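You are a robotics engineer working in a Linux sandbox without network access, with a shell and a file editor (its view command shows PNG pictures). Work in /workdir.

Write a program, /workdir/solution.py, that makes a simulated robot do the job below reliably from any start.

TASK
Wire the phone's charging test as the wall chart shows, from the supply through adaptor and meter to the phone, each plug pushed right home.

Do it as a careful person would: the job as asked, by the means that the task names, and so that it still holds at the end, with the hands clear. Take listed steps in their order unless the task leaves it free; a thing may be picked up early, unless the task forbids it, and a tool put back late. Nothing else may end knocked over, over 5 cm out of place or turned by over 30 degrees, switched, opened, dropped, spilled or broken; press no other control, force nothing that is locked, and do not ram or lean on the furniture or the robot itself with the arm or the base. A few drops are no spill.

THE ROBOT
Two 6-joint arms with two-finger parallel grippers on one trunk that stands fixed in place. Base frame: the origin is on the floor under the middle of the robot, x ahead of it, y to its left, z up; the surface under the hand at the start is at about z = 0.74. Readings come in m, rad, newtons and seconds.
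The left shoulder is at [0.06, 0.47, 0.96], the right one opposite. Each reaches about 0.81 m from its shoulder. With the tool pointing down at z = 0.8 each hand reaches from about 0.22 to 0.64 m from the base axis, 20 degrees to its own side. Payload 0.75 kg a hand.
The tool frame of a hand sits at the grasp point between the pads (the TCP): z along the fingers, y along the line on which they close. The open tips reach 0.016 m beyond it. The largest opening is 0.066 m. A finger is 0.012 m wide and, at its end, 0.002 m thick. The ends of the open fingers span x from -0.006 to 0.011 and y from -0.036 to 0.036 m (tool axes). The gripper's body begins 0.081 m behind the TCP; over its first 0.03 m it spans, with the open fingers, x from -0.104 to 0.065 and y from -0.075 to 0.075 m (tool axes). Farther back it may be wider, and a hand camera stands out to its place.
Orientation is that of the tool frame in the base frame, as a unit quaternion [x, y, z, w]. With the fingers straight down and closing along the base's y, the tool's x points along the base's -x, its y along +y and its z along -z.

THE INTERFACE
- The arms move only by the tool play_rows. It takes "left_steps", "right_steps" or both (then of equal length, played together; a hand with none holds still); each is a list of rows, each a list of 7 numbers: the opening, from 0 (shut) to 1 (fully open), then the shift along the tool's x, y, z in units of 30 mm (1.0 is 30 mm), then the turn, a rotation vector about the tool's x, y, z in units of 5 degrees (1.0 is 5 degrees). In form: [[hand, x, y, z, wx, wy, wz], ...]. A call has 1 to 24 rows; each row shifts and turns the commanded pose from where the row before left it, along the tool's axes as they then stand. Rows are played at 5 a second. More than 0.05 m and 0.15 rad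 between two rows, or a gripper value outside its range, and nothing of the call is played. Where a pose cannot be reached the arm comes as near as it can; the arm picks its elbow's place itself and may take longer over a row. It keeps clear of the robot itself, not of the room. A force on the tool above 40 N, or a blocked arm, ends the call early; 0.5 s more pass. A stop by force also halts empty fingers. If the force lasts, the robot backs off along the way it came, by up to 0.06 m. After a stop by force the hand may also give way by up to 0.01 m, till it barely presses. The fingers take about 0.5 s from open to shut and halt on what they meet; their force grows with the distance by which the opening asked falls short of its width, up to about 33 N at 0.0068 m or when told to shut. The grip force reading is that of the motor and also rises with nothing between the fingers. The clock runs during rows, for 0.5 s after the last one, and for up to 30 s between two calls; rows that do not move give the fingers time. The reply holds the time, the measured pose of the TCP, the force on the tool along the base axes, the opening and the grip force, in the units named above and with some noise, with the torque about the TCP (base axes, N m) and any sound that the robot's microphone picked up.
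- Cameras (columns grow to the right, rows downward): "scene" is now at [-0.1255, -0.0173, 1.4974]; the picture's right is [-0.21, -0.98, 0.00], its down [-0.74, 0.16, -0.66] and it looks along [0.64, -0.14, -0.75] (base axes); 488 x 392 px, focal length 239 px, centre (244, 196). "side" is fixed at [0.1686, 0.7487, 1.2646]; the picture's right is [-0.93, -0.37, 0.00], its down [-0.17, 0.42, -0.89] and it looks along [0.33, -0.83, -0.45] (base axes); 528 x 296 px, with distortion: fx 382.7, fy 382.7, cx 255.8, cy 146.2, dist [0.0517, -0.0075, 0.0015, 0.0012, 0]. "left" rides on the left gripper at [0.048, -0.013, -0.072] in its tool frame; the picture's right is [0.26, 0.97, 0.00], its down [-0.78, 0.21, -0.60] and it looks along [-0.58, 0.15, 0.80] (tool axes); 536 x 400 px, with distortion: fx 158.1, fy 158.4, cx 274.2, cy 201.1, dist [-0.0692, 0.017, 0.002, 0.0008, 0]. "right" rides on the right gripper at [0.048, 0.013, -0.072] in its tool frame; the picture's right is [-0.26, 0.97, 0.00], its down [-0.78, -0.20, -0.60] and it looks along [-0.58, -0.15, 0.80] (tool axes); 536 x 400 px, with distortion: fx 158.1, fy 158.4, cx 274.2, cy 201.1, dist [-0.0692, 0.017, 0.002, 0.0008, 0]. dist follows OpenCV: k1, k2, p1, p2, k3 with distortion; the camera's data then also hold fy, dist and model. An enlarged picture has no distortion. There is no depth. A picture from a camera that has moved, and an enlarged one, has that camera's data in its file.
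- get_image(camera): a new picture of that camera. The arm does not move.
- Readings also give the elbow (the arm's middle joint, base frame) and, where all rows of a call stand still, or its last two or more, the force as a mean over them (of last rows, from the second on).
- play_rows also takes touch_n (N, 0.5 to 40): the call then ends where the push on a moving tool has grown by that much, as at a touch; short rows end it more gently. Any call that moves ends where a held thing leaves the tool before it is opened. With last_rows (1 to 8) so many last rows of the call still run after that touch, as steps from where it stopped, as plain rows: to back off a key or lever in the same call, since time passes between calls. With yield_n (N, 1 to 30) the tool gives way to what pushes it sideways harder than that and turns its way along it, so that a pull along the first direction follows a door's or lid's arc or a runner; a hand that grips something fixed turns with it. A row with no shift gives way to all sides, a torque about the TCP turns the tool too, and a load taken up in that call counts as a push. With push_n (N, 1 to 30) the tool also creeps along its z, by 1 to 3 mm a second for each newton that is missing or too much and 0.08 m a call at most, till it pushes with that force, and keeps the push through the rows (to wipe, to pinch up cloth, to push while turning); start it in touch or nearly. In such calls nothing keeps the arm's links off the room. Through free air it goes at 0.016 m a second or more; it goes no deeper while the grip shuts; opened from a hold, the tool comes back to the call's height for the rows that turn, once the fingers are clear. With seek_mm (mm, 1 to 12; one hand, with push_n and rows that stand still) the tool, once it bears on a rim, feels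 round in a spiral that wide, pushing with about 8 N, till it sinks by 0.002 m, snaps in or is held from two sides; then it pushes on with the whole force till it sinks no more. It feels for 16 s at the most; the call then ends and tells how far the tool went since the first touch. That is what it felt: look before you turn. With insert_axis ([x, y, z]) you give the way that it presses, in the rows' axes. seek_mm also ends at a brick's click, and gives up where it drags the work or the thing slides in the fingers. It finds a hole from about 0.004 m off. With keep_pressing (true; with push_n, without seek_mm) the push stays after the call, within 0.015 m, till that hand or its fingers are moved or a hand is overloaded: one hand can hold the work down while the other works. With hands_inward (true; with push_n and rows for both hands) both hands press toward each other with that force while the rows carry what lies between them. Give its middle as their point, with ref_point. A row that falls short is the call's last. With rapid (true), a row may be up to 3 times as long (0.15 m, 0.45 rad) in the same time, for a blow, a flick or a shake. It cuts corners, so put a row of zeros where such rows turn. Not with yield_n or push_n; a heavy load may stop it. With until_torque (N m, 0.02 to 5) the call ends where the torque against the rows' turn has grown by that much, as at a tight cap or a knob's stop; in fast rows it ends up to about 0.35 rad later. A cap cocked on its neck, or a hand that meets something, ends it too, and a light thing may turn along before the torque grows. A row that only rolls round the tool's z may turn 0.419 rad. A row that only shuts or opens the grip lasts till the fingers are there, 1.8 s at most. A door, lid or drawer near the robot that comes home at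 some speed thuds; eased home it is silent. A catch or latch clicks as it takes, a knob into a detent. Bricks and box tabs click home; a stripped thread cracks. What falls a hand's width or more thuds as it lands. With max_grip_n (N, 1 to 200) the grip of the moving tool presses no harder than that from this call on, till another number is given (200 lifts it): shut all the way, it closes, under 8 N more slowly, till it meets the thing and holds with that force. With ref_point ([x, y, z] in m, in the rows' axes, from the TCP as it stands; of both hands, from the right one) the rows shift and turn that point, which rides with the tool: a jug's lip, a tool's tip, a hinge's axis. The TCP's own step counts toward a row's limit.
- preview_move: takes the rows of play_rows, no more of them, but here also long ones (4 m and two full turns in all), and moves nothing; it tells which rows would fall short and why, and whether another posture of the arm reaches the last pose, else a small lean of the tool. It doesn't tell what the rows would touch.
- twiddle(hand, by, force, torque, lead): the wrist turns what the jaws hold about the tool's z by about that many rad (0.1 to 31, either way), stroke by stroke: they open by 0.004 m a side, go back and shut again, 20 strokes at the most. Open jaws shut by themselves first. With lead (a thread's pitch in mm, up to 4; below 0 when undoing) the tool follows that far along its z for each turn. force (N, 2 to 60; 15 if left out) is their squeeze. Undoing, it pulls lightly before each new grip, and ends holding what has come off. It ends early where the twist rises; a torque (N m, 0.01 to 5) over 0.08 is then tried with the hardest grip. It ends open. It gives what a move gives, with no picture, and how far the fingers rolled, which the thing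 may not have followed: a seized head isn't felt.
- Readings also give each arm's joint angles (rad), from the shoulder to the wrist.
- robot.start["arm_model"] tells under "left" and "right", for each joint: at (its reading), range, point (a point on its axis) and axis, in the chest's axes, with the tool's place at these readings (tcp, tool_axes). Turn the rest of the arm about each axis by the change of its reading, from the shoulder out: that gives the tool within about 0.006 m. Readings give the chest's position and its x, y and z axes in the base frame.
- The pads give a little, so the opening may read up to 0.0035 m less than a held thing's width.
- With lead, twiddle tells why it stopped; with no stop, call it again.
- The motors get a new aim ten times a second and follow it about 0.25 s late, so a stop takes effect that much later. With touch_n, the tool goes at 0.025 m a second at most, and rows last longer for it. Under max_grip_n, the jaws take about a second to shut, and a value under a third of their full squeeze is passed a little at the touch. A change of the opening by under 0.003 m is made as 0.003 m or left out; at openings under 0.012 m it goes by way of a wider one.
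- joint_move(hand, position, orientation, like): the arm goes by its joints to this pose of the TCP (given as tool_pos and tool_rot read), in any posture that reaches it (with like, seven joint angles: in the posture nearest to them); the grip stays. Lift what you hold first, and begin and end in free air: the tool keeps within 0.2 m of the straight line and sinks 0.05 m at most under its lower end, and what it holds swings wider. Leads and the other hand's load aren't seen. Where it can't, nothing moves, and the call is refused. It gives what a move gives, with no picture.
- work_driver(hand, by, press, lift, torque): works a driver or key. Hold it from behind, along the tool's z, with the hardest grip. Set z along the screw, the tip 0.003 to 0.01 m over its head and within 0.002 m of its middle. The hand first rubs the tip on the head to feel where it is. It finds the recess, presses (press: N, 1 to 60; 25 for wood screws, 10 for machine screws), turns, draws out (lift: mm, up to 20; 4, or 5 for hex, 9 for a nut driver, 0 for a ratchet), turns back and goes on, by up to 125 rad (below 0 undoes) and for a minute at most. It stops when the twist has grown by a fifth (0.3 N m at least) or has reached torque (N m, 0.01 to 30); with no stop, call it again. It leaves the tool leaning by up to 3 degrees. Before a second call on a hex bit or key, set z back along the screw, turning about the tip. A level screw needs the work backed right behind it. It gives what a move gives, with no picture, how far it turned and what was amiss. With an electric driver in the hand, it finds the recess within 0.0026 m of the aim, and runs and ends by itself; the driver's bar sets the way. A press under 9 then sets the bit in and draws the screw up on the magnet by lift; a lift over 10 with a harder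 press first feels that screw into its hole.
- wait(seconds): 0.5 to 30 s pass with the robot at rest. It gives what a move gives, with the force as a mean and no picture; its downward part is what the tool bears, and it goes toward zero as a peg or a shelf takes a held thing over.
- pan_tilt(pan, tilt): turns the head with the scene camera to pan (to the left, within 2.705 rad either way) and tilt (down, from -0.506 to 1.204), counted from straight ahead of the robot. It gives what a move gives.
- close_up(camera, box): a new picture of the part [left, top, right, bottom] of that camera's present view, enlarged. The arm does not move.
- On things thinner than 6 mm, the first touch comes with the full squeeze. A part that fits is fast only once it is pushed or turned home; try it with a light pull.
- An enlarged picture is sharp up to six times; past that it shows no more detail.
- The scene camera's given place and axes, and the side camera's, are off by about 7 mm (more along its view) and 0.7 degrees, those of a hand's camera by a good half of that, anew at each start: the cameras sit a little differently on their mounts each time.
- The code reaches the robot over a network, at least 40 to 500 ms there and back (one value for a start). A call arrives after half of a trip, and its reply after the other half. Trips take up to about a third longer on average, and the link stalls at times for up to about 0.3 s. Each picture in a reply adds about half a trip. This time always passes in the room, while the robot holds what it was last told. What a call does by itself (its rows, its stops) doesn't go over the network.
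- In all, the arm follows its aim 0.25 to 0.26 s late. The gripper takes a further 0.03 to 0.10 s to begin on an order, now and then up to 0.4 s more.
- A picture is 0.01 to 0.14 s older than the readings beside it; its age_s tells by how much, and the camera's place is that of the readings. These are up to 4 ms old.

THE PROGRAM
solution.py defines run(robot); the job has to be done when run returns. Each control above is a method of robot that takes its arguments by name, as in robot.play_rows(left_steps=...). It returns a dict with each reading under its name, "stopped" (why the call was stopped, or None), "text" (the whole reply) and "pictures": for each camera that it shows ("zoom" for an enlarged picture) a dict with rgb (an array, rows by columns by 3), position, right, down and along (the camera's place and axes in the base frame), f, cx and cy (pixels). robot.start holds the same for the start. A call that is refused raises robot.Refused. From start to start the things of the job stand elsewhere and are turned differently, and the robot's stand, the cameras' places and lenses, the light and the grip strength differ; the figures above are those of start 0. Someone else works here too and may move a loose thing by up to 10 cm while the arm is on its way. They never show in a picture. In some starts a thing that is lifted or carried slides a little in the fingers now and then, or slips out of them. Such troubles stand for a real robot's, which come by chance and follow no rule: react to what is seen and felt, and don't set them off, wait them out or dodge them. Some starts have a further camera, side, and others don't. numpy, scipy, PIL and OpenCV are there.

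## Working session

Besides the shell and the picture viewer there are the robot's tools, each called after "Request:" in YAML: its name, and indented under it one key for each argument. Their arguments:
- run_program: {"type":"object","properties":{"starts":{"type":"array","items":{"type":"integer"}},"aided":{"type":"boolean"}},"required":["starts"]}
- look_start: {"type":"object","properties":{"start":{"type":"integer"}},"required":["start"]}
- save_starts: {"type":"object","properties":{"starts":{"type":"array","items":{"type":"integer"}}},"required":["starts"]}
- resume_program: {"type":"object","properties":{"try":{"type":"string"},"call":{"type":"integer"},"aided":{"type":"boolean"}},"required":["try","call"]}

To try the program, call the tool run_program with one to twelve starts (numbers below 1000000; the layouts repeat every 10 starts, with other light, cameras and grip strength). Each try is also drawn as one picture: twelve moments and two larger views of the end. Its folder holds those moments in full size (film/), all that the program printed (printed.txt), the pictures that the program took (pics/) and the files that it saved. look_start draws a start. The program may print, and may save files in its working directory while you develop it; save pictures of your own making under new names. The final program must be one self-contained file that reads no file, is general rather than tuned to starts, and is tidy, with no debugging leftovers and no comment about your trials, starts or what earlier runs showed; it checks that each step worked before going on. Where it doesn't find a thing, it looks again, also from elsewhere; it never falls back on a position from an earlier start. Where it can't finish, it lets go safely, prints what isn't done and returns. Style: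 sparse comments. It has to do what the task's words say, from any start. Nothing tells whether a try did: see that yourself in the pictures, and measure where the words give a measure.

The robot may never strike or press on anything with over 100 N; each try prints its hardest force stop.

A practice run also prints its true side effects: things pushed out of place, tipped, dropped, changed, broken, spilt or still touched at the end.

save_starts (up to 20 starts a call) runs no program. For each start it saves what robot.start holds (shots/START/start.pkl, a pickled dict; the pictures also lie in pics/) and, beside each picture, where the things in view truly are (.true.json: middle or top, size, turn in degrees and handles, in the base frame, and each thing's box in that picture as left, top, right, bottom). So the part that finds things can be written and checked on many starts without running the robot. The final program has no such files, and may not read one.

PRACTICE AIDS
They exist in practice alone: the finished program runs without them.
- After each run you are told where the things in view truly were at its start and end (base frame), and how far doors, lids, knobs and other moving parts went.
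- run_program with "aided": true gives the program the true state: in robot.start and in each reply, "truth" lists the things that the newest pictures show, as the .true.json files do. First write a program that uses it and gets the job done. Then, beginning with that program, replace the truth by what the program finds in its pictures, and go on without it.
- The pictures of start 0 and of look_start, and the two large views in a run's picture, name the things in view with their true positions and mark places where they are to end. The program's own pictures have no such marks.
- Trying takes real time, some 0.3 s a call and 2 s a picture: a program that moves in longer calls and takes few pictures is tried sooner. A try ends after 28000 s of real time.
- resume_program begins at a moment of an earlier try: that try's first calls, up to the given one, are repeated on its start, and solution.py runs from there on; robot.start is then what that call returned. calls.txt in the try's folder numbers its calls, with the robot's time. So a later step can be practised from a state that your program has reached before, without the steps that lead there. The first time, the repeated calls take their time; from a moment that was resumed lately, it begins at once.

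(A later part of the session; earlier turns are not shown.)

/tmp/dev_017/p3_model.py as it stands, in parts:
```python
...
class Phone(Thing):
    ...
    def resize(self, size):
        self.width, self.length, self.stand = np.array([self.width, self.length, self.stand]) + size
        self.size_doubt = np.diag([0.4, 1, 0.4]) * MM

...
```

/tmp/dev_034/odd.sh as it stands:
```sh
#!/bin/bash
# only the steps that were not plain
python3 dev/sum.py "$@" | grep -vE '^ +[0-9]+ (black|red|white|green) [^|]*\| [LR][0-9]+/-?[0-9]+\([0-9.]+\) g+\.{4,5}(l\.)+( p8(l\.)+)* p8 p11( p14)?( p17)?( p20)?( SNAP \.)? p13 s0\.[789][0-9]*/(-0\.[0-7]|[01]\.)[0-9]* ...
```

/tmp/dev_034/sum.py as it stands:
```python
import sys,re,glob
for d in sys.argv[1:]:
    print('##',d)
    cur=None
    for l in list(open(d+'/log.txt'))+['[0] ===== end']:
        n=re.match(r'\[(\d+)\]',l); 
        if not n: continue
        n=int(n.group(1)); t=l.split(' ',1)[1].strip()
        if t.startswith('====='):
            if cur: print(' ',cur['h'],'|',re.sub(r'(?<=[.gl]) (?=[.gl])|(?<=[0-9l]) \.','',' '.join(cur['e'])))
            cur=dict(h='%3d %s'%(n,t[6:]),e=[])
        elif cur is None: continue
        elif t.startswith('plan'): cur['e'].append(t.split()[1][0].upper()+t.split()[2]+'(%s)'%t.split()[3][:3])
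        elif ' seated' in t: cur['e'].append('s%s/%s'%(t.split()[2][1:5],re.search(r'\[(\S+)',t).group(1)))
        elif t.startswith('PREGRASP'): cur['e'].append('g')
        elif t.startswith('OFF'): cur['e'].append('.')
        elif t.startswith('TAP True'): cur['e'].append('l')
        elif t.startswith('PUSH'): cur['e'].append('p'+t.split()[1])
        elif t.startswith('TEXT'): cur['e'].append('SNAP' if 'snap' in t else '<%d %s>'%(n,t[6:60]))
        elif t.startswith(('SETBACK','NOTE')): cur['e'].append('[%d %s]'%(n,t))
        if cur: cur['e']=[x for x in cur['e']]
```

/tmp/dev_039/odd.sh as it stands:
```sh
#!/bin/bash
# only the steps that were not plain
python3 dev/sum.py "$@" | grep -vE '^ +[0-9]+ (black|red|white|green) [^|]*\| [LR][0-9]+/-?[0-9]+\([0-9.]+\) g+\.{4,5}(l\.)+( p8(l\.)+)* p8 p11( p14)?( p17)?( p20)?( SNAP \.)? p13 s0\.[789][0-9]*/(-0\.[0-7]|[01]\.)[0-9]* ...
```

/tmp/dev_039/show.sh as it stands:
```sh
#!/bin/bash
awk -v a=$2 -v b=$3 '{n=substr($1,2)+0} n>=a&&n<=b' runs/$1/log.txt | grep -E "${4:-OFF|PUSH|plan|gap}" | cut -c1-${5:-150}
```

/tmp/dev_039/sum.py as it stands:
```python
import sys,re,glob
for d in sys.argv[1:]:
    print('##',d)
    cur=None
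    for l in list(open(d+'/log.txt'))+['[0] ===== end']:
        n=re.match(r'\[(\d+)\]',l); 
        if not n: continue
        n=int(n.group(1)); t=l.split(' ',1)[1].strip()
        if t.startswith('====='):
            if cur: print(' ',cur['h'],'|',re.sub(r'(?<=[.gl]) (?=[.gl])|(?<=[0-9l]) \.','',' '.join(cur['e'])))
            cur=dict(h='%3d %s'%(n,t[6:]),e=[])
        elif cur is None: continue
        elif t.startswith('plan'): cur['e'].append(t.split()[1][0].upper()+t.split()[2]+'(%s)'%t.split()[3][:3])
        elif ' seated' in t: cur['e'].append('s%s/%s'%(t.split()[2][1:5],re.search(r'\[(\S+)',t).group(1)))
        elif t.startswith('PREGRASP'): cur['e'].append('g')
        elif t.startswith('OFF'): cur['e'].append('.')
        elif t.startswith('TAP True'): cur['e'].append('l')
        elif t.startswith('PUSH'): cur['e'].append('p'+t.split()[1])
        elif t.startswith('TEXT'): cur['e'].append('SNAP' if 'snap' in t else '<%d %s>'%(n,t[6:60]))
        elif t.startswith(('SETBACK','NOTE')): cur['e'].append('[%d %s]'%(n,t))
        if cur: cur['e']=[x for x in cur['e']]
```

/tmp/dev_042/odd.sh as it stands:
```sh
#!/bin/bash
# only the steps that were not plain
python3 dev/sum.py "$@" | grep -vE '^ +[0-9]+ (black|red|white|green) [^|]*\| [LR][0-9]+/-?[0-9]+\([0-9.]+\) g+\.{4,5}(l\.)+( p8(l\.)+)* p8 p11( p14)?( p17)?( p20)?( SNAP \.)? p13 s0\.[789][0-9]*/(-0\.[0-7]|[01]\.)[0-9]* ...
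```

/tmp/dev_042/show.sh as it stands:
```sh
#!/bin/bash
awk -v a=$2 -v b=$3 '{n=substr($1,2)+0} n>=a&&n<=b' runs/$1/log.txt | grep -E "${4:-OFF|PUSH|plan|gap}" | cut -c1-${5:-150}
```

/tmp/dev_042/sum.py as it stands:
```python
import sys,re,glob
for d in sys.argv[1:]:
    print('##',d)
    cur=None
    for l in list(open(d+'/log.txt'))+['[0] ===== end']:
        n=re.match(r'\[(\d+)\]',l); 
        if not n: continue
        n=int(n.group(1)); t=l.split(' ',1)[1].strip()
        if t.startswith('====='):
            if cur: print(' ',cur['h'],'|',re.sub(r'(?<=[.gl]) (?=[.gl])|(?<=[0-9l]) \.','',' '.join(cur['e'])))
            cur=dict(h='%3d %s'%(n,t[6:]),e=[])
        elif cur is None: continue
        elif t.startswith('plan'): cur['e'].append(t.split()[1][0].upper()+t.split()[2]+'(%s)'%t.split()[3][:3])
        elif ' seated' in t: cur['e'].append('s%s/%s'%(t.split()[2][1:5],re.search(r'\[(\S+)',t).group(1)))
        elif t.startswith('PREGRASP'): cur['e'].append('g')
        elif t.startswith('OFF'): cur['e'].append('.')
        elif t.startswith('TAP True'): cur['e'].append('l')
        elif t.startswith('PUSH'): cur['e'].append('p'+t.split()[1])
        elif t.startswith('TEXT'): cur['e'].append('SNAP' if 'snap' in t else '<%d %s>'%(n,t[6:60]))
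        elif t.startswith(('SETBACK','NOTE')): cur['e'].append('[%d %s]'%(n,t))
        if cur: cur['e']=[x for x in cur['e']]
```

Request:
run_program:
  starts: [300,301,302,303,304,305,306,307,308,309,313,312]

```text
start 300: the program ran to its end; ended at 676 s after 396 calls; force stops 0; side effects: none; picture: runs/046_start300/film.png
truly, at the start (base frame, m): black lead middle [0.261, 0.118, 0.744]; black test plug middle [0.349, 0.213, 0.745], turned -56.0 degrees; black test plug middle [0.375, 0.131, 0.745], turned -60.0 degrees; red lead middle [0.298, 0.026, 0.744]; red test plug middle [0.423, 0.025, 0.745], turned -107.0 degrees; red test plug middle [0.391, -0.05, 0.745], turned -112.0 degrees; white lead middle [0.33, -0.081, 0.742]; white wide plug middle [0.448, -0.078, 0.744], turned -108.0 degrees; white narrow plug middle [0.423, -0.153, 0.744], turned -108.0 degrees; green lead middle [0.263, -0.268, 0.742]; green wide plug middle [0.367, -0.212, 0.744], turned -82.0 degrees; green narrow plug middle [0.378, -0.292, 0.744], turned -82.0 degrees
truly, at the end (base frame, m): black lead middle [0.361, 0.161, 0.762]; black test plug middle [0.469, 0.242, 0.782], turned -90.0 degrees; black test plug middle [0.469, 0.08, 0.782], turned -90.0 degrees; red lead middle [0.361, 0.116, 0.762]; red test plug middle [0.469, 0.192, 0.782], turned -90.0 degrees; red test plug middle [0.469, 0.032, 0.782], turned -90.0 degrees; white lead middle [0.36, -0.077, 0.761]; white wide plug middle [0.468, -0.022, 0.782], turned -90.0 degrees; white narrow plug middle [0.467, -0.138, 0.782], turned -90.0 degrees; green lead middle [0.361, -0.262, 0.761]; green wide plug middle [0.468, -0.198, 0.782], turned -90.0 degrees; green narrow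 plug middle [0.467, -0.332, 0.782], turned -90.0 degrees
red test plug into adaptor +: the white cord is in the way
All eight plugs are home.

start 301: the program ran to its end; ended at 566 s after 343 calls; force stops 0; side effects: none; picture: runs/046_start301/film.png
truly, at the start (base frame, m): black lead middle [0.272, 0.124, 0.743]; black test plug middle [0.392, 0.149, 0.745], turned -98.0 degrees; black test plug middle [0.381, 0.069, 0.745], turned -98.0 degrees; red lead middle [0.361, -0.029, 0.743]; red test plug middle [0.464, 0.037, 0.745], turned -76.0 degrees; red test plug middle [0.483, -0.041, 0.745], turned -76.0 degrees; white lead middle [0.325, -0.245, 0.742]; white wide plug middle [0.424, -0.179, 0.744], turned -76.0 degrees; white narrow plug middle [0.443, -0.257, 0.744], turned -76.0 degrees; green lead middle [0.323, -0.383, 0.742]; green wide plug middle [0.431, -0.334, 0.744], turned -85.0 degrees; green narrow plug middle [0.436, -0.414, 0.744], turned -85.0 degrees
truly, at the end (base frame, m): black lead middle [0.419, 0.125, 0.785]; black test plug middle [0.519, 0.193, 0.782], turned -90.0 degrees; black test plug middle [0.519, 0.03, 0.782], turned -90.0 degrees; red lead middle [0.41, 0.065, 0.761]; red test plug middle [0.519, 0.143, 0.782], turned -90.0 degrees; red test plug middle [0.519, -0.017, 0.782], turned -90.0 degrees; white lead middle [0.41, -0.126, 0.761]; white wide plug middle [0.518, -0.073, 0.782], turned -90.0 degrees; white narrow plug middle [0.517, -0.187, 0.782], turned -90.0 degrees; green lead middle [0.411, -0.312, 0.761]; green wide plug middle [0.518, -0.247, 0.782], turned -90.0 degrees; green narrow plug middle [0.517, -0.382, 0.782], turned -90.0 degrees
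All eight plugs are home.

start 302: the program ran to its end; ended at 864 s after 414 calls; force stops 0; side effects: none; picture: runs/046_start302/film.png
truly, at the start (base frame, m): black lead middle [0.316, 0.26, 0.743]; black test plug middle [0.417, 0.329, 0.745], turned -74.0 degrees; black test plug middle [0.437, 0.252, 0.745], turned -77.0 degrees; red lead middle [0.319, 0.166, 0.744]; red test plug middle [0.441, 0.178, 0.745], turned -102.0 degrees; red test plug middle [0.42, 0.1, 0.745], turned -108.0 degrees; white lead middle [0.371, 0.063, 0.742]; white wide plug middle [0.489, 0.074, 0.744], turned -103.0 degrees; white narrow plug middle [0.468, -0.003, 0.744], turned -104.0 degrees; green lead middle [0.38, -0.149, 0.742]; green wide plug middle [0.486, -0.097, 0.744], turned -84.0 degrees; green narrow plug middle [0.494, -0.177, 0.744], turned -84.0 degrees
truly, at the end (base frame, m): black lead middle [0.411, 0.313, 0.761]; black test plug middle [0.519, 0.393, 0.782], turned -90.0 degrees; black test plug middle [0.519, 0.23, 0.782], turned -90.0 degrees; red lead middle [0.41, 0.264, 0.762]; red test plug middle [0.519, 0.343, 0.782], turned -90.0 degrees; red test plug middle [0.519, 0.183, 0.782], turned -90.0 degrees; white lead middle [0.41, 0.073, 0.761]; white wide plug middle [0.517, 0.128, 0.782], turned -90.0 degrees; white narrow plug middle [0.517, 0.013, 0.782], turned -90.0 degrees; green lead middle [0.411, -0.112, 0.761]; green wide plug middle [0.518, -0.048, 0.782], turned -90.0 degrees; green narrow plug middle [0.517, -0.182, 0.782], turned -90.0 degrees; pink polishing cloth middle [0.339, 0.656, 0.758], its own corners [[0.343, 0.576, 0.741], [0.279, 0.67, 0.741], [0.308, 0.767, 0.752], [0.385, 0.603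, 0.741]], 38% lying open
red test plug into adaptor +: the white cord is in the way
red test plug into adaptor +: the white cord is in the way
All eight plugs are home.

start 303: the program ran to its end; ended at 938 s after 479 calls; force stops 0; side effects: none; picture: runs/046_start303/film.png
truly, at the start (base frame, m): black lead middle [0.251, 0.127, 0.743]; black test plug middle [0.329, 0.22, 0.745], turned -59.0 degrees; black test plug middle [0.37, 0.151, 0.745], turned -59.0 degrees; red lead middle [0.341, 0.048, 0.744]; red test plug middle [0.443, 0.116, 0.745], turned -75.0 degrees; red test plug middle [0.463, 0.039, 0.745], turned -75.0 degrees; white lead middle [0.27, -0.028, 0.743]; white wide plug middle [0.388, -0.023, 0.745], turned -107.0 degrees; white narrow plug middle [0.364, -0.099, 0.744], turned -108.0 degrees; green lead middle [0.365, -0.315, 0.742]; green wide plug middle [0.473, -0.266, 0.744], turned -86.0 degrees; green narrow plug middle [0.478, -0.346, 0.744], turned -86.0 degrees
truly, at the end (base frame, m): black lead middle [0.432, 0.217, 0.762]; black test plug middle [0.519, 0.129, 0.782], turned -90.0 degrees; black test plug middle [0.519, 0.292, 0.782], turned -90.0 degrees; red lead middle [0.411, 0.161, 0.76]; red test plug middle [0.519, 0.242, 0.782], turned -90.0 degrees; red test plug middle [0.519, 0.082, 0.782], turned -90.0 degrees; white lead middle [0.409, -0.029, 0.762]; white wide plug middle [0.518, 0.028, 0.782], turned -90.0 degrees; white narrow plug middle [0.517, -0.088, 0.782], turned -90.0 degrees; green lead middle [0.411, -0.212, 0.761]; green wide plug middle [0.517, -0.148, 0.782], turned -90.0 degrees; green narrow plug middle [0.517, -0.282, 0.782], turned -90.0 degrees
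white wide plug into adaptor OUT: the red cord is in the way
white wide plug into adaptor OUT: the red cord is in the way
green narrow plug into phone IN: the plug has shifted too far in the fingers
All eight plugs are home.

start 304: the program ran to its end; ended at 692 s after 411 calls; force stops 0; side effects: none; picture: runs/046_start304/film.png
truly, at the start (base frame, m): black lead middle [0.281, 0.27, 0.743]; black test plug middle [0.402, 0.276, 0.745], turned -106.0 degrees; black test plug middle [0.38, 0.199, 0.746], turned -106.0 degrees; red lead middle [0.382, 0.18, 0.743]; red test plug middle [0.494, 0.244, 0.745], turned -110.0 degrees; red test plug middle [0.466, 0.169, 0.745], turned -110.0 degrees; white lead middle [0.327, -0.005, 0.742]; white wide plug middle [0.44, -0.041, 0.744], turned -127.0 degrees; white narrow plug middle [0.391, -0.104, 0.744], turned -127.0 degrees; green lead middle [0.326, -0.286, 0.742]; green wide plug middle [0.441, -0.256, 0.744], turned -95.0 degrees; green narrow plug middle [0.433, -0.335, 0.744], turned -95.0 degrees
truly, at the end (base frame, m): black lead middle [0.424, 0.179, 0.764]; black test plug middle [0.519, 0.293, 0.782], turned -90.0 degrees; black test plug middle [0.519, 0.13, 0.782], turned -90.0 degrees; red lead middle [0.424, 0.141, 0.76]; red test plug middle [0.519, 0.243, 0.782], turned -90.0 degrees; red test plug middle [0.519, 0.083, 0.782], turned -90.0 degrees; white lead middle [0.41, -0.026, 0.761]; white wide plug middle [0.518, 0.028, 0.782], turned -90.0 degrees; white narrow plug middle [0.517, -0.087, 0.782], turned -90.0 degrees; green lead middle [0.411, -0.212, 0.761]; green wide plug middle [0.518, -0.147, 0.782], turned -90.0 degrees; green narrow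 plug middle [0.517, -0.282, 0.782], turned -90.0 degrees
black test plug into adaptor -: the red cord is in the way
black test plug into adaptor -: the red cord is in the way
All eight plugs are home.

start 305: the program ran to its end; ended at 680 s after 351 calls; force stops 0; side effects: none; picture: runs/046_start305/film.png
truly, at the start (base frame, m): black lead middle [0.254, 0.143, 0.743]; black test plug middle [0.375, 0.16, 0.745], turned -101.0 degrees; black test plug middle [0.359, 0.081, 0.745], turned -101.0 degrees; red lead middle [0.343, 0.041, 0.744]; red test plug middle [0.459, 0.067, 0.745], turned -94.0 degrees; red test plug middle [0.453, -0.013, 0.745], turned -94.0 degrees; white lead middle [0.338, -0.167, 0.743]; white wide plug middle [0.414, -0.074, 0.744], turned -60.0 degrees; white narrow plug middle [0.451, -0.145, 0.744], turned -60.0 degrees; green lead middle [0.386, -0.232, 0.743]; green wide plug middle [0.505, -0.232, 0.744], turned -110.0 degrees; green narrow plug middle [0.478, -0.307, 0.744], turned -110.0 degrees
truly, at the end (base frame, m): black lead middle [0.411, 0.214, 0.761]; black test plug middle [0.519, 0.293, 0.782], turned -90.0 degrees; black test plug middle [0.519, 0.13, 0.782], turned -90.0 degrees; red lead middle [0.411, 0.166, 0.762]; red test plug middle [0.519, 0.243, 0.782], turned -90.0 degrees; red test plug middle [0.519, 0.083, 0.782], turned -90.0 degrees; white lead middle [0.414, -0.05, 0.76]; white wide plug middle [0.517, 0.028, 0.782], turned -90.0 degrees; white narrow plug middle [0.517, -0.087, 0.782], turned -90.0 degrees; green lead middle [0.422, -0.182, 0.763]; green wide plug middle [0.518, -0.147, 0.782], turned -90.0 degrees; green narrow plug middle [0.517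, -0.282, 0.782], turned -90.0 degrees
All eight plugs are home.

start 306: the program ran to its end; ended at 687 s after 341 calls; force stops 0; side effects: none; picture: runs/046_start306/film.png
truly, at the start (base frame, m): black lead middle [0.281, 0.224, 0.743]; black test plug middle [0.354, 0.321, 0.745], turned -56.0 degrees; black test plug middle [0.399, 0.254, 0.745], turned -56.0 degrees; red lead middle [0.292, 0.092, 0.743]; red test plug middle [0.363, 0.191, 0.745], turned -54.0 degrees; red test plug middle [0.41, 0.126, 0.745], turned -58.0 degrees; white lead middle [0.296, -0.016, 0.742]; white wide plug middle [0.377, 0.062, 0.744], turned -63.0 degrees; white narrow plug middle [0.415, 0.005, 0.744], turned -67.0 degrees; green lead middle [0.255, -0.158, 0.742]; green wide plug middle [0.371, -0.182, 0.744], turned -122.0 degrees; green narrow plug middle [0.329, -0.25, 0.744], turned -122.0 degrees
truly, at the end (base frame, m): black lead middle [0.361, 0.263, 0.761]; black test plug middle [0.469, 0.342, 0.782], turned -90.0 degrees; black test plug middle [0.469, 0.18, 0.782], turned -90.0 degrees; red lead middle [0.361, 0.214, 0.762]; red test plug middle [0.469, 0.292, 0.782], turned -90.0 degrees; red test plug middle [0.469, 0.132, 0.782], turned -90.0 degrees; white lead middle [0.36, 0.023, 0.762]; white wide plug middle [0.468, 0.078, 0.782], turned -90.0 degrees; white narrow plug middle [0.467, -0.038, 0.782], turned -90.0 degrees; green lead middle [0.361, -0.162, 0.761]; green wide plug middle [0.467, -0.098, 0.782], turned -90.0 degrees; green narrow plug middle [0.467, -0.233, 0.782], turned -90.0 degrees
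All eight plugs are home.

start 307: the program ran to its end; ended at 779 s after 408 calls; force stops 0; side effects: none; picture: runs/046_start307/film.png
truly, at the start (base frame, m): black lead middle [0.257, 0.297, 0.743]; black test plug middle [0.358, 0.365, 0.745], turned -75.0 degrees; black test plug middle [0.378, 0.288, 0.745], turned -75.0 degrees; red lead middle [0.361, 0.116, 0.743]; red test plug middle [0.467, 0.176, 0.745], turned -79.0 degrees; red test plug middle [0.482, 0.098, 0.745], turned -79.0 degrees; white lead middle [0.281, 0.061, 0.743]; white wide plug middle [0.392, 0.103, 0.745], turned -89.0 degrees; white narrow plug middle [0.393, 0.023, 0.744], turned -89.0 degrees; green lead middle [0.353, -0.055, 0.742]; green wide plug middle [0.472, -0.061, 0.744], turned -113.0 degrees; green narrow plug middle [0.44, -0.134, 0.744], turned -113.0 degrees; purple lens cloth middle [0.543, 0.59, 0.754], its own corners [[0.569, 0.624, 0.741], [0.53, 0.704, 0.741], [0.405, 0.6, 0.757], [0.523, 0.539, 0.741]], 44% lying open; pink polishing cloth middle [0.34, 0.656, 0.758], its own corners [[0.343, 0.575, 0.741], [0.279, 0.669, 0.741], [0.308, 0.767, 0.752], [0.385, 0.603, 0.741]], 38% lying open
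truly, at the end (base frame, m): black lead middle [0.411, 0.312, 0.761]; black test plug middle [0.519, 0.392, 0.782], turned -90.0 degrees; black test plug middle [0.519, 0.229, 0.782], turned -90.0 degrees; red lead middle [0.411, 0.262, 0.761]; red test plug middle [0.519, 0.342, 0.782], turned -90.0 degrees; red test plug middle [0.519, 0.182, 0.782], turned -90.0 degrees; white lead middle [0.41, 0.073, 0.762]; white wide plug middle [0.517, 0.127, 0.782], turned -90.0 degrees; white narrow plug middle [0.517, 0.013, 0.782], turned -90.0 degrees; green lead middle [0.411, -0.113, 0.761]; green wide plug middle [0.518, -0.048, 0.782], turned -90.0 degrees; green narrow plug middle [0.517, -0.183, 0.782], turned -90.0 degrees
white narrow plug into meter IN: out of the left hand's reach
All eight plugs are home.

start 308: the program ran to its end; ended at 637 s after 349 calls; force stops 0; side effects: none; picture: runs/046_start308/film.png
truly, at the start (base frame, m): black lead middle [0.255, 0.072, 0.743]; black test plug middle [0.37, 0.113, 0.745], turned -89.0 degrees; black test plug middle [0.371, 0.033, 0.745], turned -89.0 degrees; red lead middle [0.3, -0.11, 0.743]; red test plug middle [0.389, -0.027, 0.745], turned -64.0 degrees; red test plug middle [0.423, -0.102, 0.746], turned -75.0 degrees; white lead middle [0.29, -0.137, 0.743]; white wide plug middle [0.407, -0.165, 0.744], turned -124.0 degrees; white narrow plug middle [0.36, -0.23, 0.744], turned -123.0 degrees; green lead middle [0.389, -0.458, 0.742]; green wide plug middle [0.474, -0.375, 0.744], turned -65.0 degrees; green narrow plug middle [0.507, -0.448, 0.744], turned -65.0 degrees
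truly, at the end (base frame, m): black lead middle [0.411, 0.113, 0.761]; black test plug middle [0.519, 0.193, 0.782], turned -90.0 degrees; black test plug middle [0.519, 0.029, 0.782], turned -90.0 degrees; red lead middle [0.413, 0.051, 0.761]; red test plug middle [0.519, 0.142, 0.782], turned -90.0 degrees; red test plug middle [0.519, -0.017, 0.782], turned -90.0 degrees; white lead middle [0.424, -0.091, 0.764]; white wide plug middle [0.518, -0.073, 0.782], turned -90.0 degrees; white narrow plug middle [0.517, -0.187, 0.782], turned -90.0 degrees; green lead middle [0.411, -0.312, 0.761]; green wide plug middle [0.518, -0.247, 0.782], turned -90.0 degrees; green narrow plug middle [0.517, -0.382, 0.782], turned -90.0 degrees
green narrow plug into phone IN: the right arm is stopped: stopped in row 8 (right hand): the held thing left the tool; the commanded pose is now the measured one
All eight plugs are home.

start 309: the program ran to its end; ended at 586 s after 349 calls; force stops 0; side effects: none; picture: runs/046_start309/film.png
truly, at the start (base frame, m): black lead middle [0.293, 0.303, 0.743]; black test plug middle [0.387, 0.381, 0.745], turned -70.0 degrees; black test plug middle [0.415, 0.305, 0.745], turned -70.0 degrees; red lead middle [0.335, 0.111, 0.743]; red test plug middle [0.43, 0.188, 0.745], turned -70.0 degrees; red test plug middle [0.457, 0.112, 0.745], turned -70.0 degrees; white lead middle [0.265, -0.002, 0.742]; white wide plug middle [0.375, 0.041, 0.744], turned -89.0 degrees; white narrow plug middle [0.376, -0.039, 0.744], turned -89.0 degrees; green lead middle [0.341, -0.038, 0.743]; green wide plug middle [0.46, -0.034, 0.744], turned -107.0 degrees; green narrow plug middle [0.435, -0.11, 0.744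], turned -107.0 degrees; purple lens cloth middle [0.543, 0.59, 0.754], its own corners [[0.569, 0.624, 0.741], [0.53, 0.704, 0.741], [0.405, 0.6, 0.757], [0.523, 0.539, 0.741]], 44% lying open; pink polishing cloth middle [0.34, 0.656, 0.758], its own corners [[0.343, 0.575, 0.741], [0.279, 0.669, 0.741], [0.308, 0.767, 0.752], [0.385, 0.603, 0.741]], 38% lying open
truly, at the end (base frame, m): black lead middle [0.411, 0.313, 0.761]; black test plug middle [0.519, 0.392, 0.782], turned -90.0 degrees; black test plug middle [0.519, 0.229, 0.782], turned -90.0 degrees; red lead middle [0.411, 0.263, 0.762]; red test plug middle [0.519, 0.342, 0.782], turned -90.0 degrees; red test plug middle [0.519, 0.182, 0.782], turned -90.0 degrees; white lead middle [0.414, 0.047, 0.762]; white wide plug middle [0.517, 0.128, 0.782], turned -90.0 degrees; white narrow plug middle [0.517, 0.013, 0.782], turned -89.0 degrees; green lead middle [0.418, -0.085, 0.764]; green wide plug middle [0.518, -0.048, 0.782], turned -90.0 degrees; green narrow plug middle [0.516, -0.182, 0.782], turned -93.0 degrees; pink polishing cloth middle [0.34, 0.656, 0.758], its own corners [[0.343, 0.575, 0.741], [0.279, 0.669, 0.741], [0.308, 0.767, 0.752], [0.385, 0.603, 0.741]], 38% lying open
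All eight plugs are home.

start 313: the program ran to its end; ended at 798 s after 446 calls; force stops 0; side effects: none; picture: runs/046_start313/film.png
truly, at the start (base frame, m): black lead middle [0.251, 0.127, 0.743]; black test plug middle [0.329, 0.22, 0.745], turned -59.0 degrees; black test plug middle [0.37, 0.151, 0.745], turned -59.0 degrees; red lead middle [0.341, 0.048, 0.744]; red test plug middle [0.443, 0.116, 0.745], turned -75.0 degrees; red test plug middle [0.463, 0.039, 0.745], turned -75.0 degrees; white lead middle [0.27, -0.028, 0.743]; white wide plug middle [0.388, -0.023, 0.745], turned -107.0 degrees; white narrow plug middle [0.364, -0.099, 0.744], turned -108.0 degrees; green lead middle [0.365, -0.315, 0.742]; green wide plug middle [0.473, -0.266, 0.744], turned -86.0 degrees; green narrow plug middle [0.478, -0.346, 0.744], turned -86.0 degrees
truly, at the end (base frame, m): black lead middle [0.411, 0.213, 0.761]; black test plug middle [0.519, 0.293, 0.782], turned -90.0 degrees; black test plug middle [0.519, 0.13, 0.782], turned -90.0 degrees; red lead middle [0.411, 0.162, 0.761]; red test plug middle [0.519, 0.242, 0.782], turned -90.0 degrees; red test plug middle [0.519, 0.083, 0.782], turned -90.0 degrees; white lead middle [0.409, -0.03, 0.761]; white wide plug middle [0.518, 0.028, 0.782], turned -90.0 degrees; white narrow plug middle [0.517, -0.088, 0.782], turned -90.0 degrees; green lead middle [0.411, -0.212, 0.761]; green wide plug middle [0.518, -0.148, 0.782], turned -90.0 degrees; green narrow plug middle [0.517, -0.282, 0.782], turned -90.0 degrees; pink polishing cloth middle [0.34, 0.556, 0.758], its own corners [[0.343, 0.475, 0.741], [0.279, 0.569, 0.741], [0.308, 0.667, 0.752], [0.385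, 0.503, 0.741]], 38% lying open
white wide plug into adaptor OUT: the red cord is in the way
white wide plug into adaptor OUT: the red cord is in the way
All eight plugs are home.

start 312: the program ran to its end; ended at 588 s after 373 calls; force stops 0; side effects: none; picture: runs/046_start312/film.png
truly, at the start (base frame, m): black lead middle [0.316, 0.26, 0.743]; black test plug middle [0.417, 0.329, 0.745], turned -74.0 degrees; black test plug middle [0.437, 0.252, 0.745], turned -77.0 degrees; red lead middle [0.319, 0.166, 0.744]; red test plug middle [0.441, 0.178, 0.745], turned -102.0 degrees; red test plug middle [0.42, 0.1, 0.745], turned -108.0 degrees; white lead middle [0.371, 0.063, 0.742]; white wide plug middle [0.489, 0.074, 0.744], turned -103.0 degrees; white narrow plug middle [0.468, -0.003, 0.744], turned -104.0 degrees; green lead middle [0.38, -0.149, 0.742]; green wide plug middle [0.486, -0.097, 0.744], turned -84.0 degrees; green narrow plug middle [0.494, -0.177, 0.744], turned -84.0 degrees; pink polishing cloth middle [0.339, 0.656, 0.758], its own corners [[0.343, 0.576, 0.741], [0.279, 0.67, 0.741], [0.308, 0.767, 0.752], [0.385, 0.603, 0.741]], 38% lying open; purple lens cloth middle [0.543, 0.59, 0.754], its own corners [[0.569, 0.624, 0.741], [0.53, 0.704, 0.741], [0.405, 0.6, 0.757], [0.522, 0.539, 0.741]], 44% lying open
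truly, at the end (base frame, m): black lead middle [0.411, 0.313, 0.761]; black test plug middle [0.519, 0.393, 0.782], turned -90.0 degrees; black test plug middle [0.519, 0.23, 0.782], turned -90.0 degrees; red lead middle [0.41, 0.264, 0.762]; red test plug middle [0.519, 0.343, 0.782], turned -90.0 degrees; red test plug middle [0.519, 0.183, 0.782], turned -90.0 degrees; white lead middle [0.41, 0.074, 0.761]; white wide plug middle [0.517, 0.128, 0.782], turned -90.0 degrees; white narrow plug middle [0.517, 0.013, 0.782], turned -90.0 degrees; green lead middle [0.411, -0.113, 0.761]; green wide plug middle [0.517, -0.048, 0.782], turned -90.0 degrees; green narrow plug middle [0.517, -0.183, 0.782], turned -90.0 degrees; pink polishing cloth middle [0.339, 0.656, 0.758], its own corners [[0.343, 0.576, 0.741], [0.279, 0.67, 0.741], [0.308, 0.767, 0.752], [0.385, 0.603, 0.741]], 38% lying open
red test plug into adaptor +: the white cord is in the way
All eight plugs are home.
```

```bash
cd /workdir; dev/odd.sh runs/046*; python3 dev/sum.py runs/046_start309 | tail -3
```

```text
## runs/046_start300
  138 red test adaptor + | L40/15(0.8) gg [153 SETBACK the white cord is in the way] s0.36/-5.8
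  154 red test adaptor + | Lshift-red-cord(1.0) gg s0.40/-6.2
## runs/046_start301
## runs/046_start302
  137 red test adaptor + | L40/0(1.2) g [150 SETBACK the white cord is in the way] s0.46/-8.5
  151 red test adaptor + | Lshift-red-cord(0.8) g s0.45/-8.4
  173 red test adaptor + | L45/0(0.4) g [186 SETBACK the white cord is in the way] s0.41/-8.6
  187 red test adaptor + | Lshift-red-cord(0.5) g s0.40/-8.9
## runs/046_start303
  179 white wide adaptor OUT | L40/15(2.1) g [192 SETBACK the red cord is in the way] s0.35/-5.6
  193 white wide adaptor OUT | Lshift-white-cord(0.7) g Lshift-white-cord(1.6) g s0.36/-5.7
  230 white wide adaptor OUT | L45/0(1.9) gg [245 SETBACK the red cord is in the way] s0.35/-5.6
  246 white wide adaptor OUT | Lshift-white-cord(0.4) gg s0.35/-5.4
  394 green narrow phone IN | R40/0(0.1) gg....l. p8 [434 SETBACK the plug has shifted too far in the fingers] s0.44/-4.9
## runs/046_start304
   56 black test adaptor - | L40/0(0.4) g [69 SETBACK the red cord is in the way] s0.42/-10.2
   70 black test adaptor - | Lshift-black-cord(0.3) g s0.46/-10.0
   92 black test adaptor - | L45/0(0.5) gg [107 SETBACK the red cord is in the way] s0.43/-10.2
  108 black test adaptor - | Lshift-black-cord(0.3) gg s0.40/3.25
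## runs/046_start305
   16 black test supply - | L45/0(0.3) g....l. p8 p11 p14 p17 p13 SNAP s0.93/0.386
  219 white narrow meter IN | R40/0(0.5) g....l. p8 p11 p14l. p8 p11 p14 p17 SNAP . p13 s0.89/0.019
## runs/046_start306
## runs/046_start307
  211 white narrow meter IN | L40/0(1.3) g....l. p8 p11l.l. p8 p11l.l. p8 p11 [266 SETBACK out of the left hand's reach] s0.69/-0.271
  267 white narrow meter IN | L45/0(1.4) gg....l. p8 p11 p14 p17l. p8 p11 p14 p17 SNAP . p13 s0.89/0.144
## runs/046_start308
   56 black test adaptor - | L40/15(1.1) g....l. p8 p11 p14 SNAP . p13 s0.94/-1.05
  288 green narrow phone IN | R50/0(0.4) g <302 heard: thud stopped in row 8 (right hand): the held th> [305 SETBACK the right arm is stopped: stopped in row 8 (right hand): the held thingleft the tool; the commanded pose is now the measured one] s0.44/1.22
## runs/046_start309
  294 green narrow phone IN | R40/0(0.3) gg....l. p8 p11 p14 p17 SNAP p20 p13 s0.83/1.20
## runs/046_start312
  138 red test adaptor + | L40/15(1.4) g [151 SETBACK the white cord is in the way] s0.42/-9.5
  152 red test adaptor + | Lshift-red-cord(0.4) g s0.41/-9.7
## runs/046_start313
  178 white wide adaptor OUT | L40/15(2.1) g [191 SETBACK the red cord is in the way] s0.44/-5.8
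  192 white wide adaptor OUT | Lshift-white-cord(0.8) g Lshift-white-cord(1.5) gg s0.51/-5.8
  230 white wide adaptor OUT | L45/0(1.9) gg [245 SETBACK the red cord is in the way] s0.43/-5.6
  246 white wide adaptor OUT | Lshift-white-cord(0.4) gg s0.48/-5.6
  254 green wide meter OUT | R40/15(1.1) g....l. p8 p11 p14 p17 p13 s0.93/-0.434
  294 green narrow phone IN | R40/0(0.3) gg....l. p8 p11 p14 p17 SNAP p20 p13 s0.83/1.20
  341 check | s0.89/0.451 s0.83/0.588 s0.85/0.011 s0.84/1.33 s0.92/0.697 s0.81/-0.174 s0.92/-0.371 s0.82/1.13
```

```bash
cd /workdir; dev/show.sh 046_start309 300 350 'OFF|PUSH|TEXT|held|seated|TAP|UNCOCK|device' 220; python3 dev/sum.py runs/046_start309 | head -9; cat dev/sk.py | head -30
```

```text
[310] #174 held (0.817 100) [-0.24 -0.37 -2.27] [-0.239 0.477 0.001]
[312] #175 held (0.677 102) [-1.31 0.24 1.00] [0.26 -2.61 0.42]
[312] #176 device (0.666 136) [6.7 0.9 -4.9] [0.418 -0.640 0.012] (0.462 28)
[312] OFF [-46.4 1.4 78.2] [-0.03 -2.15 0.43] [7.0 7.8 -4.5]
[315] #177 held (0.816 102) [0.138 -0.123 0.433] [-0.03 -1.26 -0.30]
[315] #178 device (0.646 106) [-4.1 -0.3 4.9] [-0.281 -0.485 -0.771] (0.37 23)
[315] OFF [-13.9 0.0 -5.4] [-0.12 -0.67 0.88] [-6.5 -4.8 3.3]
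[316] TAP False [0.200 0.200]
[317] #179 held (0.753 103) [-0.312 0.222 0.124] [0.108 -0.015 -0.206]
[317] #180 device (0.776 109) [-0.653 0.787 -0.711] [-0.154 0.079 0.281] (0.564 10)
[317] OFF [-3.49 -0.60 -0.26] [0.334 0.010 -0.651] [-6.4 -4.8 3.3]
[318] TAP False [0.200 0.200]
[319] #181 held (0.822 104) [-0.269 0.070 0.120] [0.051 0.131 0.485]
[319] #182 device (0.78 111) [-0.04 1.26 0.89] [0.090 -0.110 0.032] (0.602 12)
[319] OFF [-4.0 0.5 0.1] [0.246 0.353 0.712] [-6.8 -5.5 4.6]
[320] TAP True [0.200 0.200]
[321] #183 held (0.799 104) [-0.404 -0.066 0.180] [0.071 -0.566 -0.520]
[321] #184 device (0.794 101) [0.20 -1.14 -1.58] [-0.008 0.094 -0.038] (0 0)
[321] OFF [0.41 1.61 0.57] [0.317 -0.499 -0.684] [-9.1 -2.1 5.7]
[321] PUSH 8
[323] #185 held (0.754 103) [-0.31 0.05 1.11] [0.1 -4.5 0.2]
[323] #186 device (0.8 103) [0.233 0.088 0.568] [-0.041 -0.098 0.039] (0.252 1)
[323] OFF [0.74 1.38 0.50] [-0.3 -4.3 0.5] [-18.8 -7.8 7.6]
[323] PUSH 11
[325] #187 held (0.758 106) [-0.20 -0.28 2.12] [-0.2 -12.1 0.1]
[325] #188 device (0.763 77) [-0.317 0.580 0.456] [-0.043 -0.309 -0.017] (0 0)
[325] OFF [2.21 0.70 1.23] [-0.5 -11.8 0.7] [-24.4 -10.1 5.4]
[325] UNCOCK -11.8
[326] PUSH 14
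[328] #189 held (0.797 106) [-0.348 0.138 -0.200] [0.069 0.742 -0.127]
[328] #190 device (0.72 78) [0.461 -0.156 0.244] [-0.003 -0.128 -0.032] (0 0)
[328] OFF [3.6 0.2 0.7] [0.2 -10.9 0.5] [-21.7 -7.0 3.5]
[328] UNCOCK -10.9
[329] PUSH 17
[331] #191 held (0.788 106) [-0.740 -0.028 -0.377] [0.08 1.22 0.21]
[331] #192 device (0.85 71) [-0.213 0.382 0.259] [-0.035 0.082 0.008] (0 0)
[331] OFF [4.9 0.4 0.6] [0.0 -10.1 1.0] [-24.1 -5.8 4.0]
[331] UNCOCK -10.1
[332] TEXT (heard: snap)
[332] PUSH 20
[334] #193 held (0.769 107) [-0.445 0.019 -0.579] [0.2 4.5 -0.2]
[334] #194 device (0.87 79) [-0.356 0.056 -0.187] [-0.154 0.231 0.057] (0 0)
[334] OFF [7.5 -0.2 0.8] [-0.1 -6.0 1.8] [-19.6 -1.3 -3.5]
[334] PUSH 13
[341] #195 seated (0.832 130) 0.985 [1.20 -0.18 0.17] (0.487 208)
[342] #196 seated (0.891 98) 0.982 [0.451 0.012 -0.031] (0.678 335)
[343] #197 seated (0.834 99) 0.977 [0.588 -0.129 0.021] (0.694 223)
[344] #198 seated (0.859 98) 0.999 [0.011 -0.089 0.069] (0.68 334)
[345] #199 seated (0.842 99) 0.999 [1.33 -0.14 -0.02] (0.689 223)
[346] #200 seated (0.92 133) 0.99 [0.697 -0.012 0.068] (0.703 223)
[347] #201 seated (0.817 132) 0.989 [-0.174 0.333 0.071] (0.721 242)
[348] #202 seated (0.929 134) 0.975 [-0.371 0.022 0.088] (0.705 242)
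[349] #203 seated (0.828 130) 0.985 [1.13 -0.16 0.17] (0.488 208)
## runs/046_start309
   16 black test supply - | L45/0(0.4) gg....l. p8 p11 p14 p17 p20 SNAP . p13 s0.90/0.420
   58 black test adaptor - | L40/0(0.3) gg....l. p8 p11 p14 p17 SNAP . p13 s0.83/0.779
  100 red test supply + | L45/0(0.5) g....l. p8 p11 p14 p17 SNAP . p13 s0.86/0.568
  139 red test adaptor + | L45/0(0.5) g....l. p8 p11 p14 SNAP . p13 s0.83/1.40
  178 white wide adaptor OUT | L40/0(0.3) g....l. p8 p11 p14 SNAP . p13 s0.91/0.730
  216 white narrow meter IN | L40/0(1.3) g....l. p8 p11 p14 SNAP . p13 s0.80/-0.632
  254 green wide meter OUT | R40/15(1.1) g....l. p8 p11 p14 p17 p13 s0.93/-0.434
  294 green narrow phone IN | R40/0(0.3) gg....l. p8 p11 p14 p17 SNAP p20 p13 s0.83/1.20
import cv2,numpy as np,glob,re,sys
run=sys.argv[1]; a,b=(int(x) for x in sys.argv[2:4]); pat=sys.argv[4]; cols=int(sys.argv[5]) if len(sys.argv)>5 else 5; most=int(sys.argv[6]) if len(sys.argv)>6 else 20
L=[l for l in open('runs/%s/log.txt'%run) if re.match(r'\[(\d+)\] #',l) and a<=int(l[1:l.index(']')])<=b and re.search(pat,l)][:most]
ims=[]
for l in L:
    im=cv2.resize(cv2.imread(glob.glob('runs/%s/s%03d_*.jpg'%(run,int(l.split()[1][1:])))[0]),(1500//cols,1120//cols),interpolation=cv2.INTER_AREA)
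    cv2.putText(im,' '.join(l.split()[i] for i in (0,2,3)),(3,16),0,0.55,(255,255,255),2); ims.append(im)
while len(ims)%cols: ims.append(ims[0]*0)
cv2.imwrite('/tmp/m.png',np.vstack([np.hstack(ims[i:i+cols]) for i in range(0,len(ims),cols)]))
```

```bash
cd /workdir; python3 - <<'E'
import glob,cv2,numpy as np
ims=[]
for r in ('046_start309','046_start307','042_start209'):
    fs=sorted(glob.glob('runs/%s/pics/*_zoom.png'%r))[-1:]
    im=cv2.imread(fs[0]); h,w=im.shape[:2]
    ims.append(cv2.resize(im[h//2-h//5:h//2+h//4,w//2-w//5:w//2+w//5],(500,450),interpolation=cv2.INTER_CUBIC))
row=[]
for n in (183,187,191,193):
    im=cv2.imread(glob.glob('runs/046_start309/s%03d_*.jpg'%n)[0]); row.append(cv2.resize(im,(375,280),interpolation=cv2.INTER_AREA))
cv2.imwrite('/tmp/m.png',np.vstack([np.hstack(ims),np.hstack(row)]))
E
```

```text
(no output)
```

View /tmp/m.png

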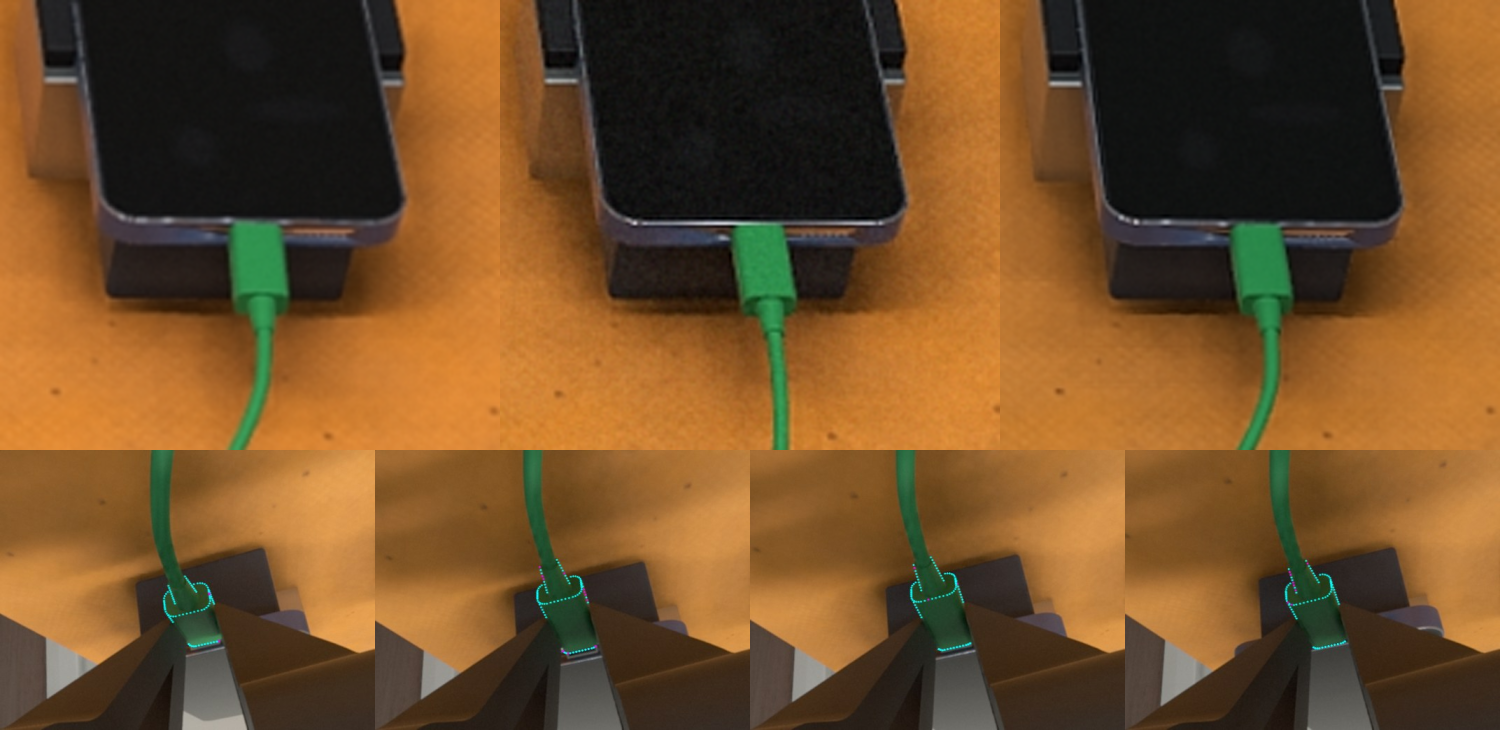

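```bash
cd /workdir; sed -n 328,349p runs/046_start309/calls.txt | tr '\n' ';'; cat > solution.py <<'E'
def run(robot):
    t = robot.start["text"]
    print([l for l in t.split("\n") if "heard" in l or "right_wrist_force" in l or "right_tool_pos" in l or "clock" in l])
E
```

```text
328 561.7 s close_up;329 563.0 s play_rows;330 564.3 s play_rows;331 564.5 s close_up;332 565.6 s play_rows;333 566.9 s play_rows;334 567.0 s close_up;335 568.6 s play_rows;336 569.9 s play_rows;337 571.6 s play_rows;338 573.2 s play_rows;339 578.8 s play_rows;340 579.9 s play_rows;341 580.0 s close_up;342 580.7 s close_up;343 581.5 s close_up;344 582.2 s close_up;345 582.8 s close_up;346 583.4 s close_up;347 584.1 s close_up;348 584.8 s close_up;349 585.4 s close_up;
```

Request:
resume_program:
  try: "046_start309"
  call: 336

```text
start 309: the program ran to its end; ended at 570 s after 0 calls; force stops 0; side effects: ts green b is still touched; picture: runs/047_start309/film.png
truly, at the start (base frame, m): black lead middle [0.293, 0.303, 0.743]; black test plug middle [0.387, 0.381, 0.745], turned -70.0 degrees; black test plug middle [0.415, 0.305, 0.745], turned -70.0 degrees; red lead middle [0.335, 0.111, 0.743]; red test plug middle [0.43, 0.188, 0.745], turned -70.0 degrees; red test plug middle [0.457, 0.112, 0.745], turned -70.0 degrees; white lead middle [0.265, -0.002, 0.742]; white wide plug middle [0.375, 0.041, 0.744], turned -89.0 degrees; white narrow plug middle [0.376, -0.039, 0.744], turned -89.0 degrees; green lead middle [0.341, -0.038, 0.743]; green wide plug middle [0.46, -0.034, 0.744], turned -107.0 degrees; green narrow plug middle [0.435, -0.11, 0.744], turned -107.0 degrees; purple lens cloth middle [0.543, 0.59, 0.754], its own corners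 [[0.569, 0.624, 0.741], [0.53, 0.704, 0.741], [0.405, 0.6, 0.757], [0.523, 0.539, 0.741]], 44% lying open; pink polishing cloth middle [0.34, 0.656, 0.758], its own corners [[0.343, 0.575, 0.741], [0.279, 0.669, 0.741], [0.308, 0.767, 0.752], [0.385, 0.603, 0.741]], 38% lying open
truly, at the end (base frame, m): black lead middle [0.411, 0.313, 0.761]; black test plug middle [0.519, 0.392, 0.782], turned -90.0 degrees; black test plug middle [0.519, 0.229, 0.782], turned -90.0 degrees; red lead middle [0.411, 0.263, 0.762]; red test plug middle [0.519, 0.342, 0.782], turned -90.0 degrees; red test plug middle [0.519, 0.182, 0.782], turned -90.0 degrees; white lead middle [0.414, 0.047, 0.762]; white wide plug middle [0.517, 0.128, 0.782], turned -90.0 degrees; white narrow plug middle [0.517, 0.013, 0.782], turned -89.0 degrees; green lead middle [0.419, -0.086, 0.765]; green wide plug middle [0.518, -0.048, 0.782], turned -90.0 degrees; green narrow plug middle [0.516, -0.183, 0.782], turned -88.0 degrees; pink polishing cloth middle [0.34, 0.656, 0.758], its own corners [[0.343, 0.575, 0.741], [0.279, 0.669, 0.741], [0.308, 0.767, 0.752], [0.385, 0.603, 0.741]], 38% lying open
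['clock: 569.9', 'right_tool_pos: [0.5143, -0.1818, 0.7972]', 'right_wrist_force: [-6.3, -2.8, 3.0]']
```

```bash
cd /workdir; cat dev/p9_dbg.py; ls dev | grep -v '^p[1-9]_' | tr '\n' ' ' | cut -c1-1500
```

```text
import pickle as _pk, time as _time, os as _os
np.set_printoptions(precision=2, suppress=True, linewidth=200)
_S = dict(n=0, k=0, log=open("log.txt", "w") if _os.path.basename(_os.getcwd()) != "workdir" else open("/tmp/log.txt", "w"), clock=0, calls=[])


def _fmt(x):
    if isinstance(x, (float, np.floating)):
        return "%.3g" % x
    if isinstance(x, np.ndarray) and x.dtype.kind == "f":
        big = np.abs(x).max() if x.size else 0
        return "[" + " ".join(("%.1f" if big > 3.5 else "%.2f" if big > 0.8 else "%.3f") % v for v in x.ravel()) + "]"
    if isinstance(x, (tuple, list)):
        return "(" + " ".join(_fmt(v) for v in x) + ")"
    return str(x)


def note(*a):
    print("[%d]" % _S["n"], *[_fmt(x) for x in a], file=_S["log"], flush=True)


def record(arm, reply, q, expected):
    _S["calls"].append(dict(n=_S["n"], side=arm.side, aim=arm.aim, q=q, expected=expected, way=arm.way, sag=arm.sag, command=arm.command, stopped=reply["stopped"],
                            **{k: np.array(reply[arm.side + "_" + k]) for k in ("wrist_force", "wrist_torque", "tool_pos", "tool_rot", "opening")}))
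    _pk.dump(_S["calls"], open("moves.pkl", "wb"))


def sketch(name, view, fit, *a):
    _S["k"] += 1
    note("#%d" % _S["k"], name, fit and fit.support(), *a)
    im = (255 * (view.rgb[..., ::-1] / 255.0) ** 0.75).astype(np.uint8)
    im = np.ascontiguousarray(np.where(view.hidden[..., None] > 0, (im * 0.85 + np.array([30, 0, 20])).astype(np.uint8), im))
    if fit:
        for u, g in zip(np.vstack([v.pixels(at) for v, at in fit.drawn] + [np.zeros((0, 2))]), fit.agreement):
            if np.abs(u).max() < 3000:
                cv2.circle(im, (int(u[0] * 8), int(u[1] * 8)), 6, (255, 255, 0) if g > 0.35 else (255, 0, 255), -1, cv2.LINE_AA, 3)
    cv2.imwrite("s%03d_%s.jpg" % (_S["k"], name), im, [cv2.IMWRITE_JPEG_QUALITY, 88])


def picture(job, step, found):
    ov = job.table
    im = np.zeros(ov.source.shape + (3,), np.uint8)
    for k, (v, uv) in enumerate(zip(ov.views, ov.pixels)):
        im[ov.source == k] = sample(v.rgb, uv)[ov.source == k]
    im = np.ascontiguousarray(np.where(ov.seen[..., None], im, im // 3)[::-1, ::-1, ::-1])

    def px(p):
        ij = (np.asarray(p)[:2] - ov.places[0, 0, :2]) / ov.CELL
        return int(round(ov.source.shape[1] - 1 - ij[1])), int(round(ov.source.shape[0] - 1 - ij[0]))
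    for T in found:
        cv2.arrowedLine(im, px(carry(T, 0.016 * X)), px(carry(T, 0.03 * X)), (255, 255, 0), 1, tipLength=0.5)
    cv2.putText(im, "%d %s %s" % (_S["n"], step.colour, step.device.name), (3, 280), 0, 0.5, (255, 255, 255))
    cv2.imwrite("t%04d.jpg" % _S["n"], im, [cv2.IMWRITE_JPEG_QUALITY, 92])


def keep(hand, view):
    _S.setdefault("looks", []).append(dict(n=_S["n"], side=hand.side, mount=hand.camera.mount, pose=hand.pose, seen=hand.seen, held=hand.held, place=hand.place, gap=hand.gap,
                                           device=hand.step.device.name, label=hand.step.label, kind=hand.plug.kind, colour=hand.colour, snapped=hand.robot.snapped))
    _pk.dump(_S["looks"], open("looks.pkl", "wb"))


class watch:
    def __init__(self, robot):
        self._r, self.start, self.Refused = robot, robot.start, robot.Refused

    def __getattr__(self, name):
        def call(**kw):
            r = getattr(self._r, name)(**kw)
            _S["n"] += 1
            _S["clock"] = r.get("clock", _S["clock"])
            extra = [l for l in r["text"].split("\n") if l and not l.startswith(("left", "right", "chest", "head", "clock", "stops so far"))]
            if extra and name in ("play_rows", "joint_move", "wait"):
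                note("TEXT", extra)
            return r
        return call
adaptor.pkl an1.py an2.py an3.py an4.py ba.py build.sh crops.py dbg.py e1.py e2.py e3.py e4.py e5.py e6.py fake.py fba.py fba2.py insock.py lib0.py log.txt meter.pkl mont.py odd.sh old_p2.txt old_p3.txt old_p6.txt pba.py ph.py phba.py phba2.py phone.pkl pushes.py resume.sh seat.py show.sh sk.py sum.py supply.pkl t1.py t10.py t11.py t12.py t13.py t2.py t20.py t21.py t22.py t23.py t24.py t25.py t26.py t27.py t28.py t29.py t3.py t30.py t31.py t32.py t33.py t34.py t4.py t5.py t6.py t7.py t8.py t9.py tops.py util.py x1.py x2.py zs.py 
```

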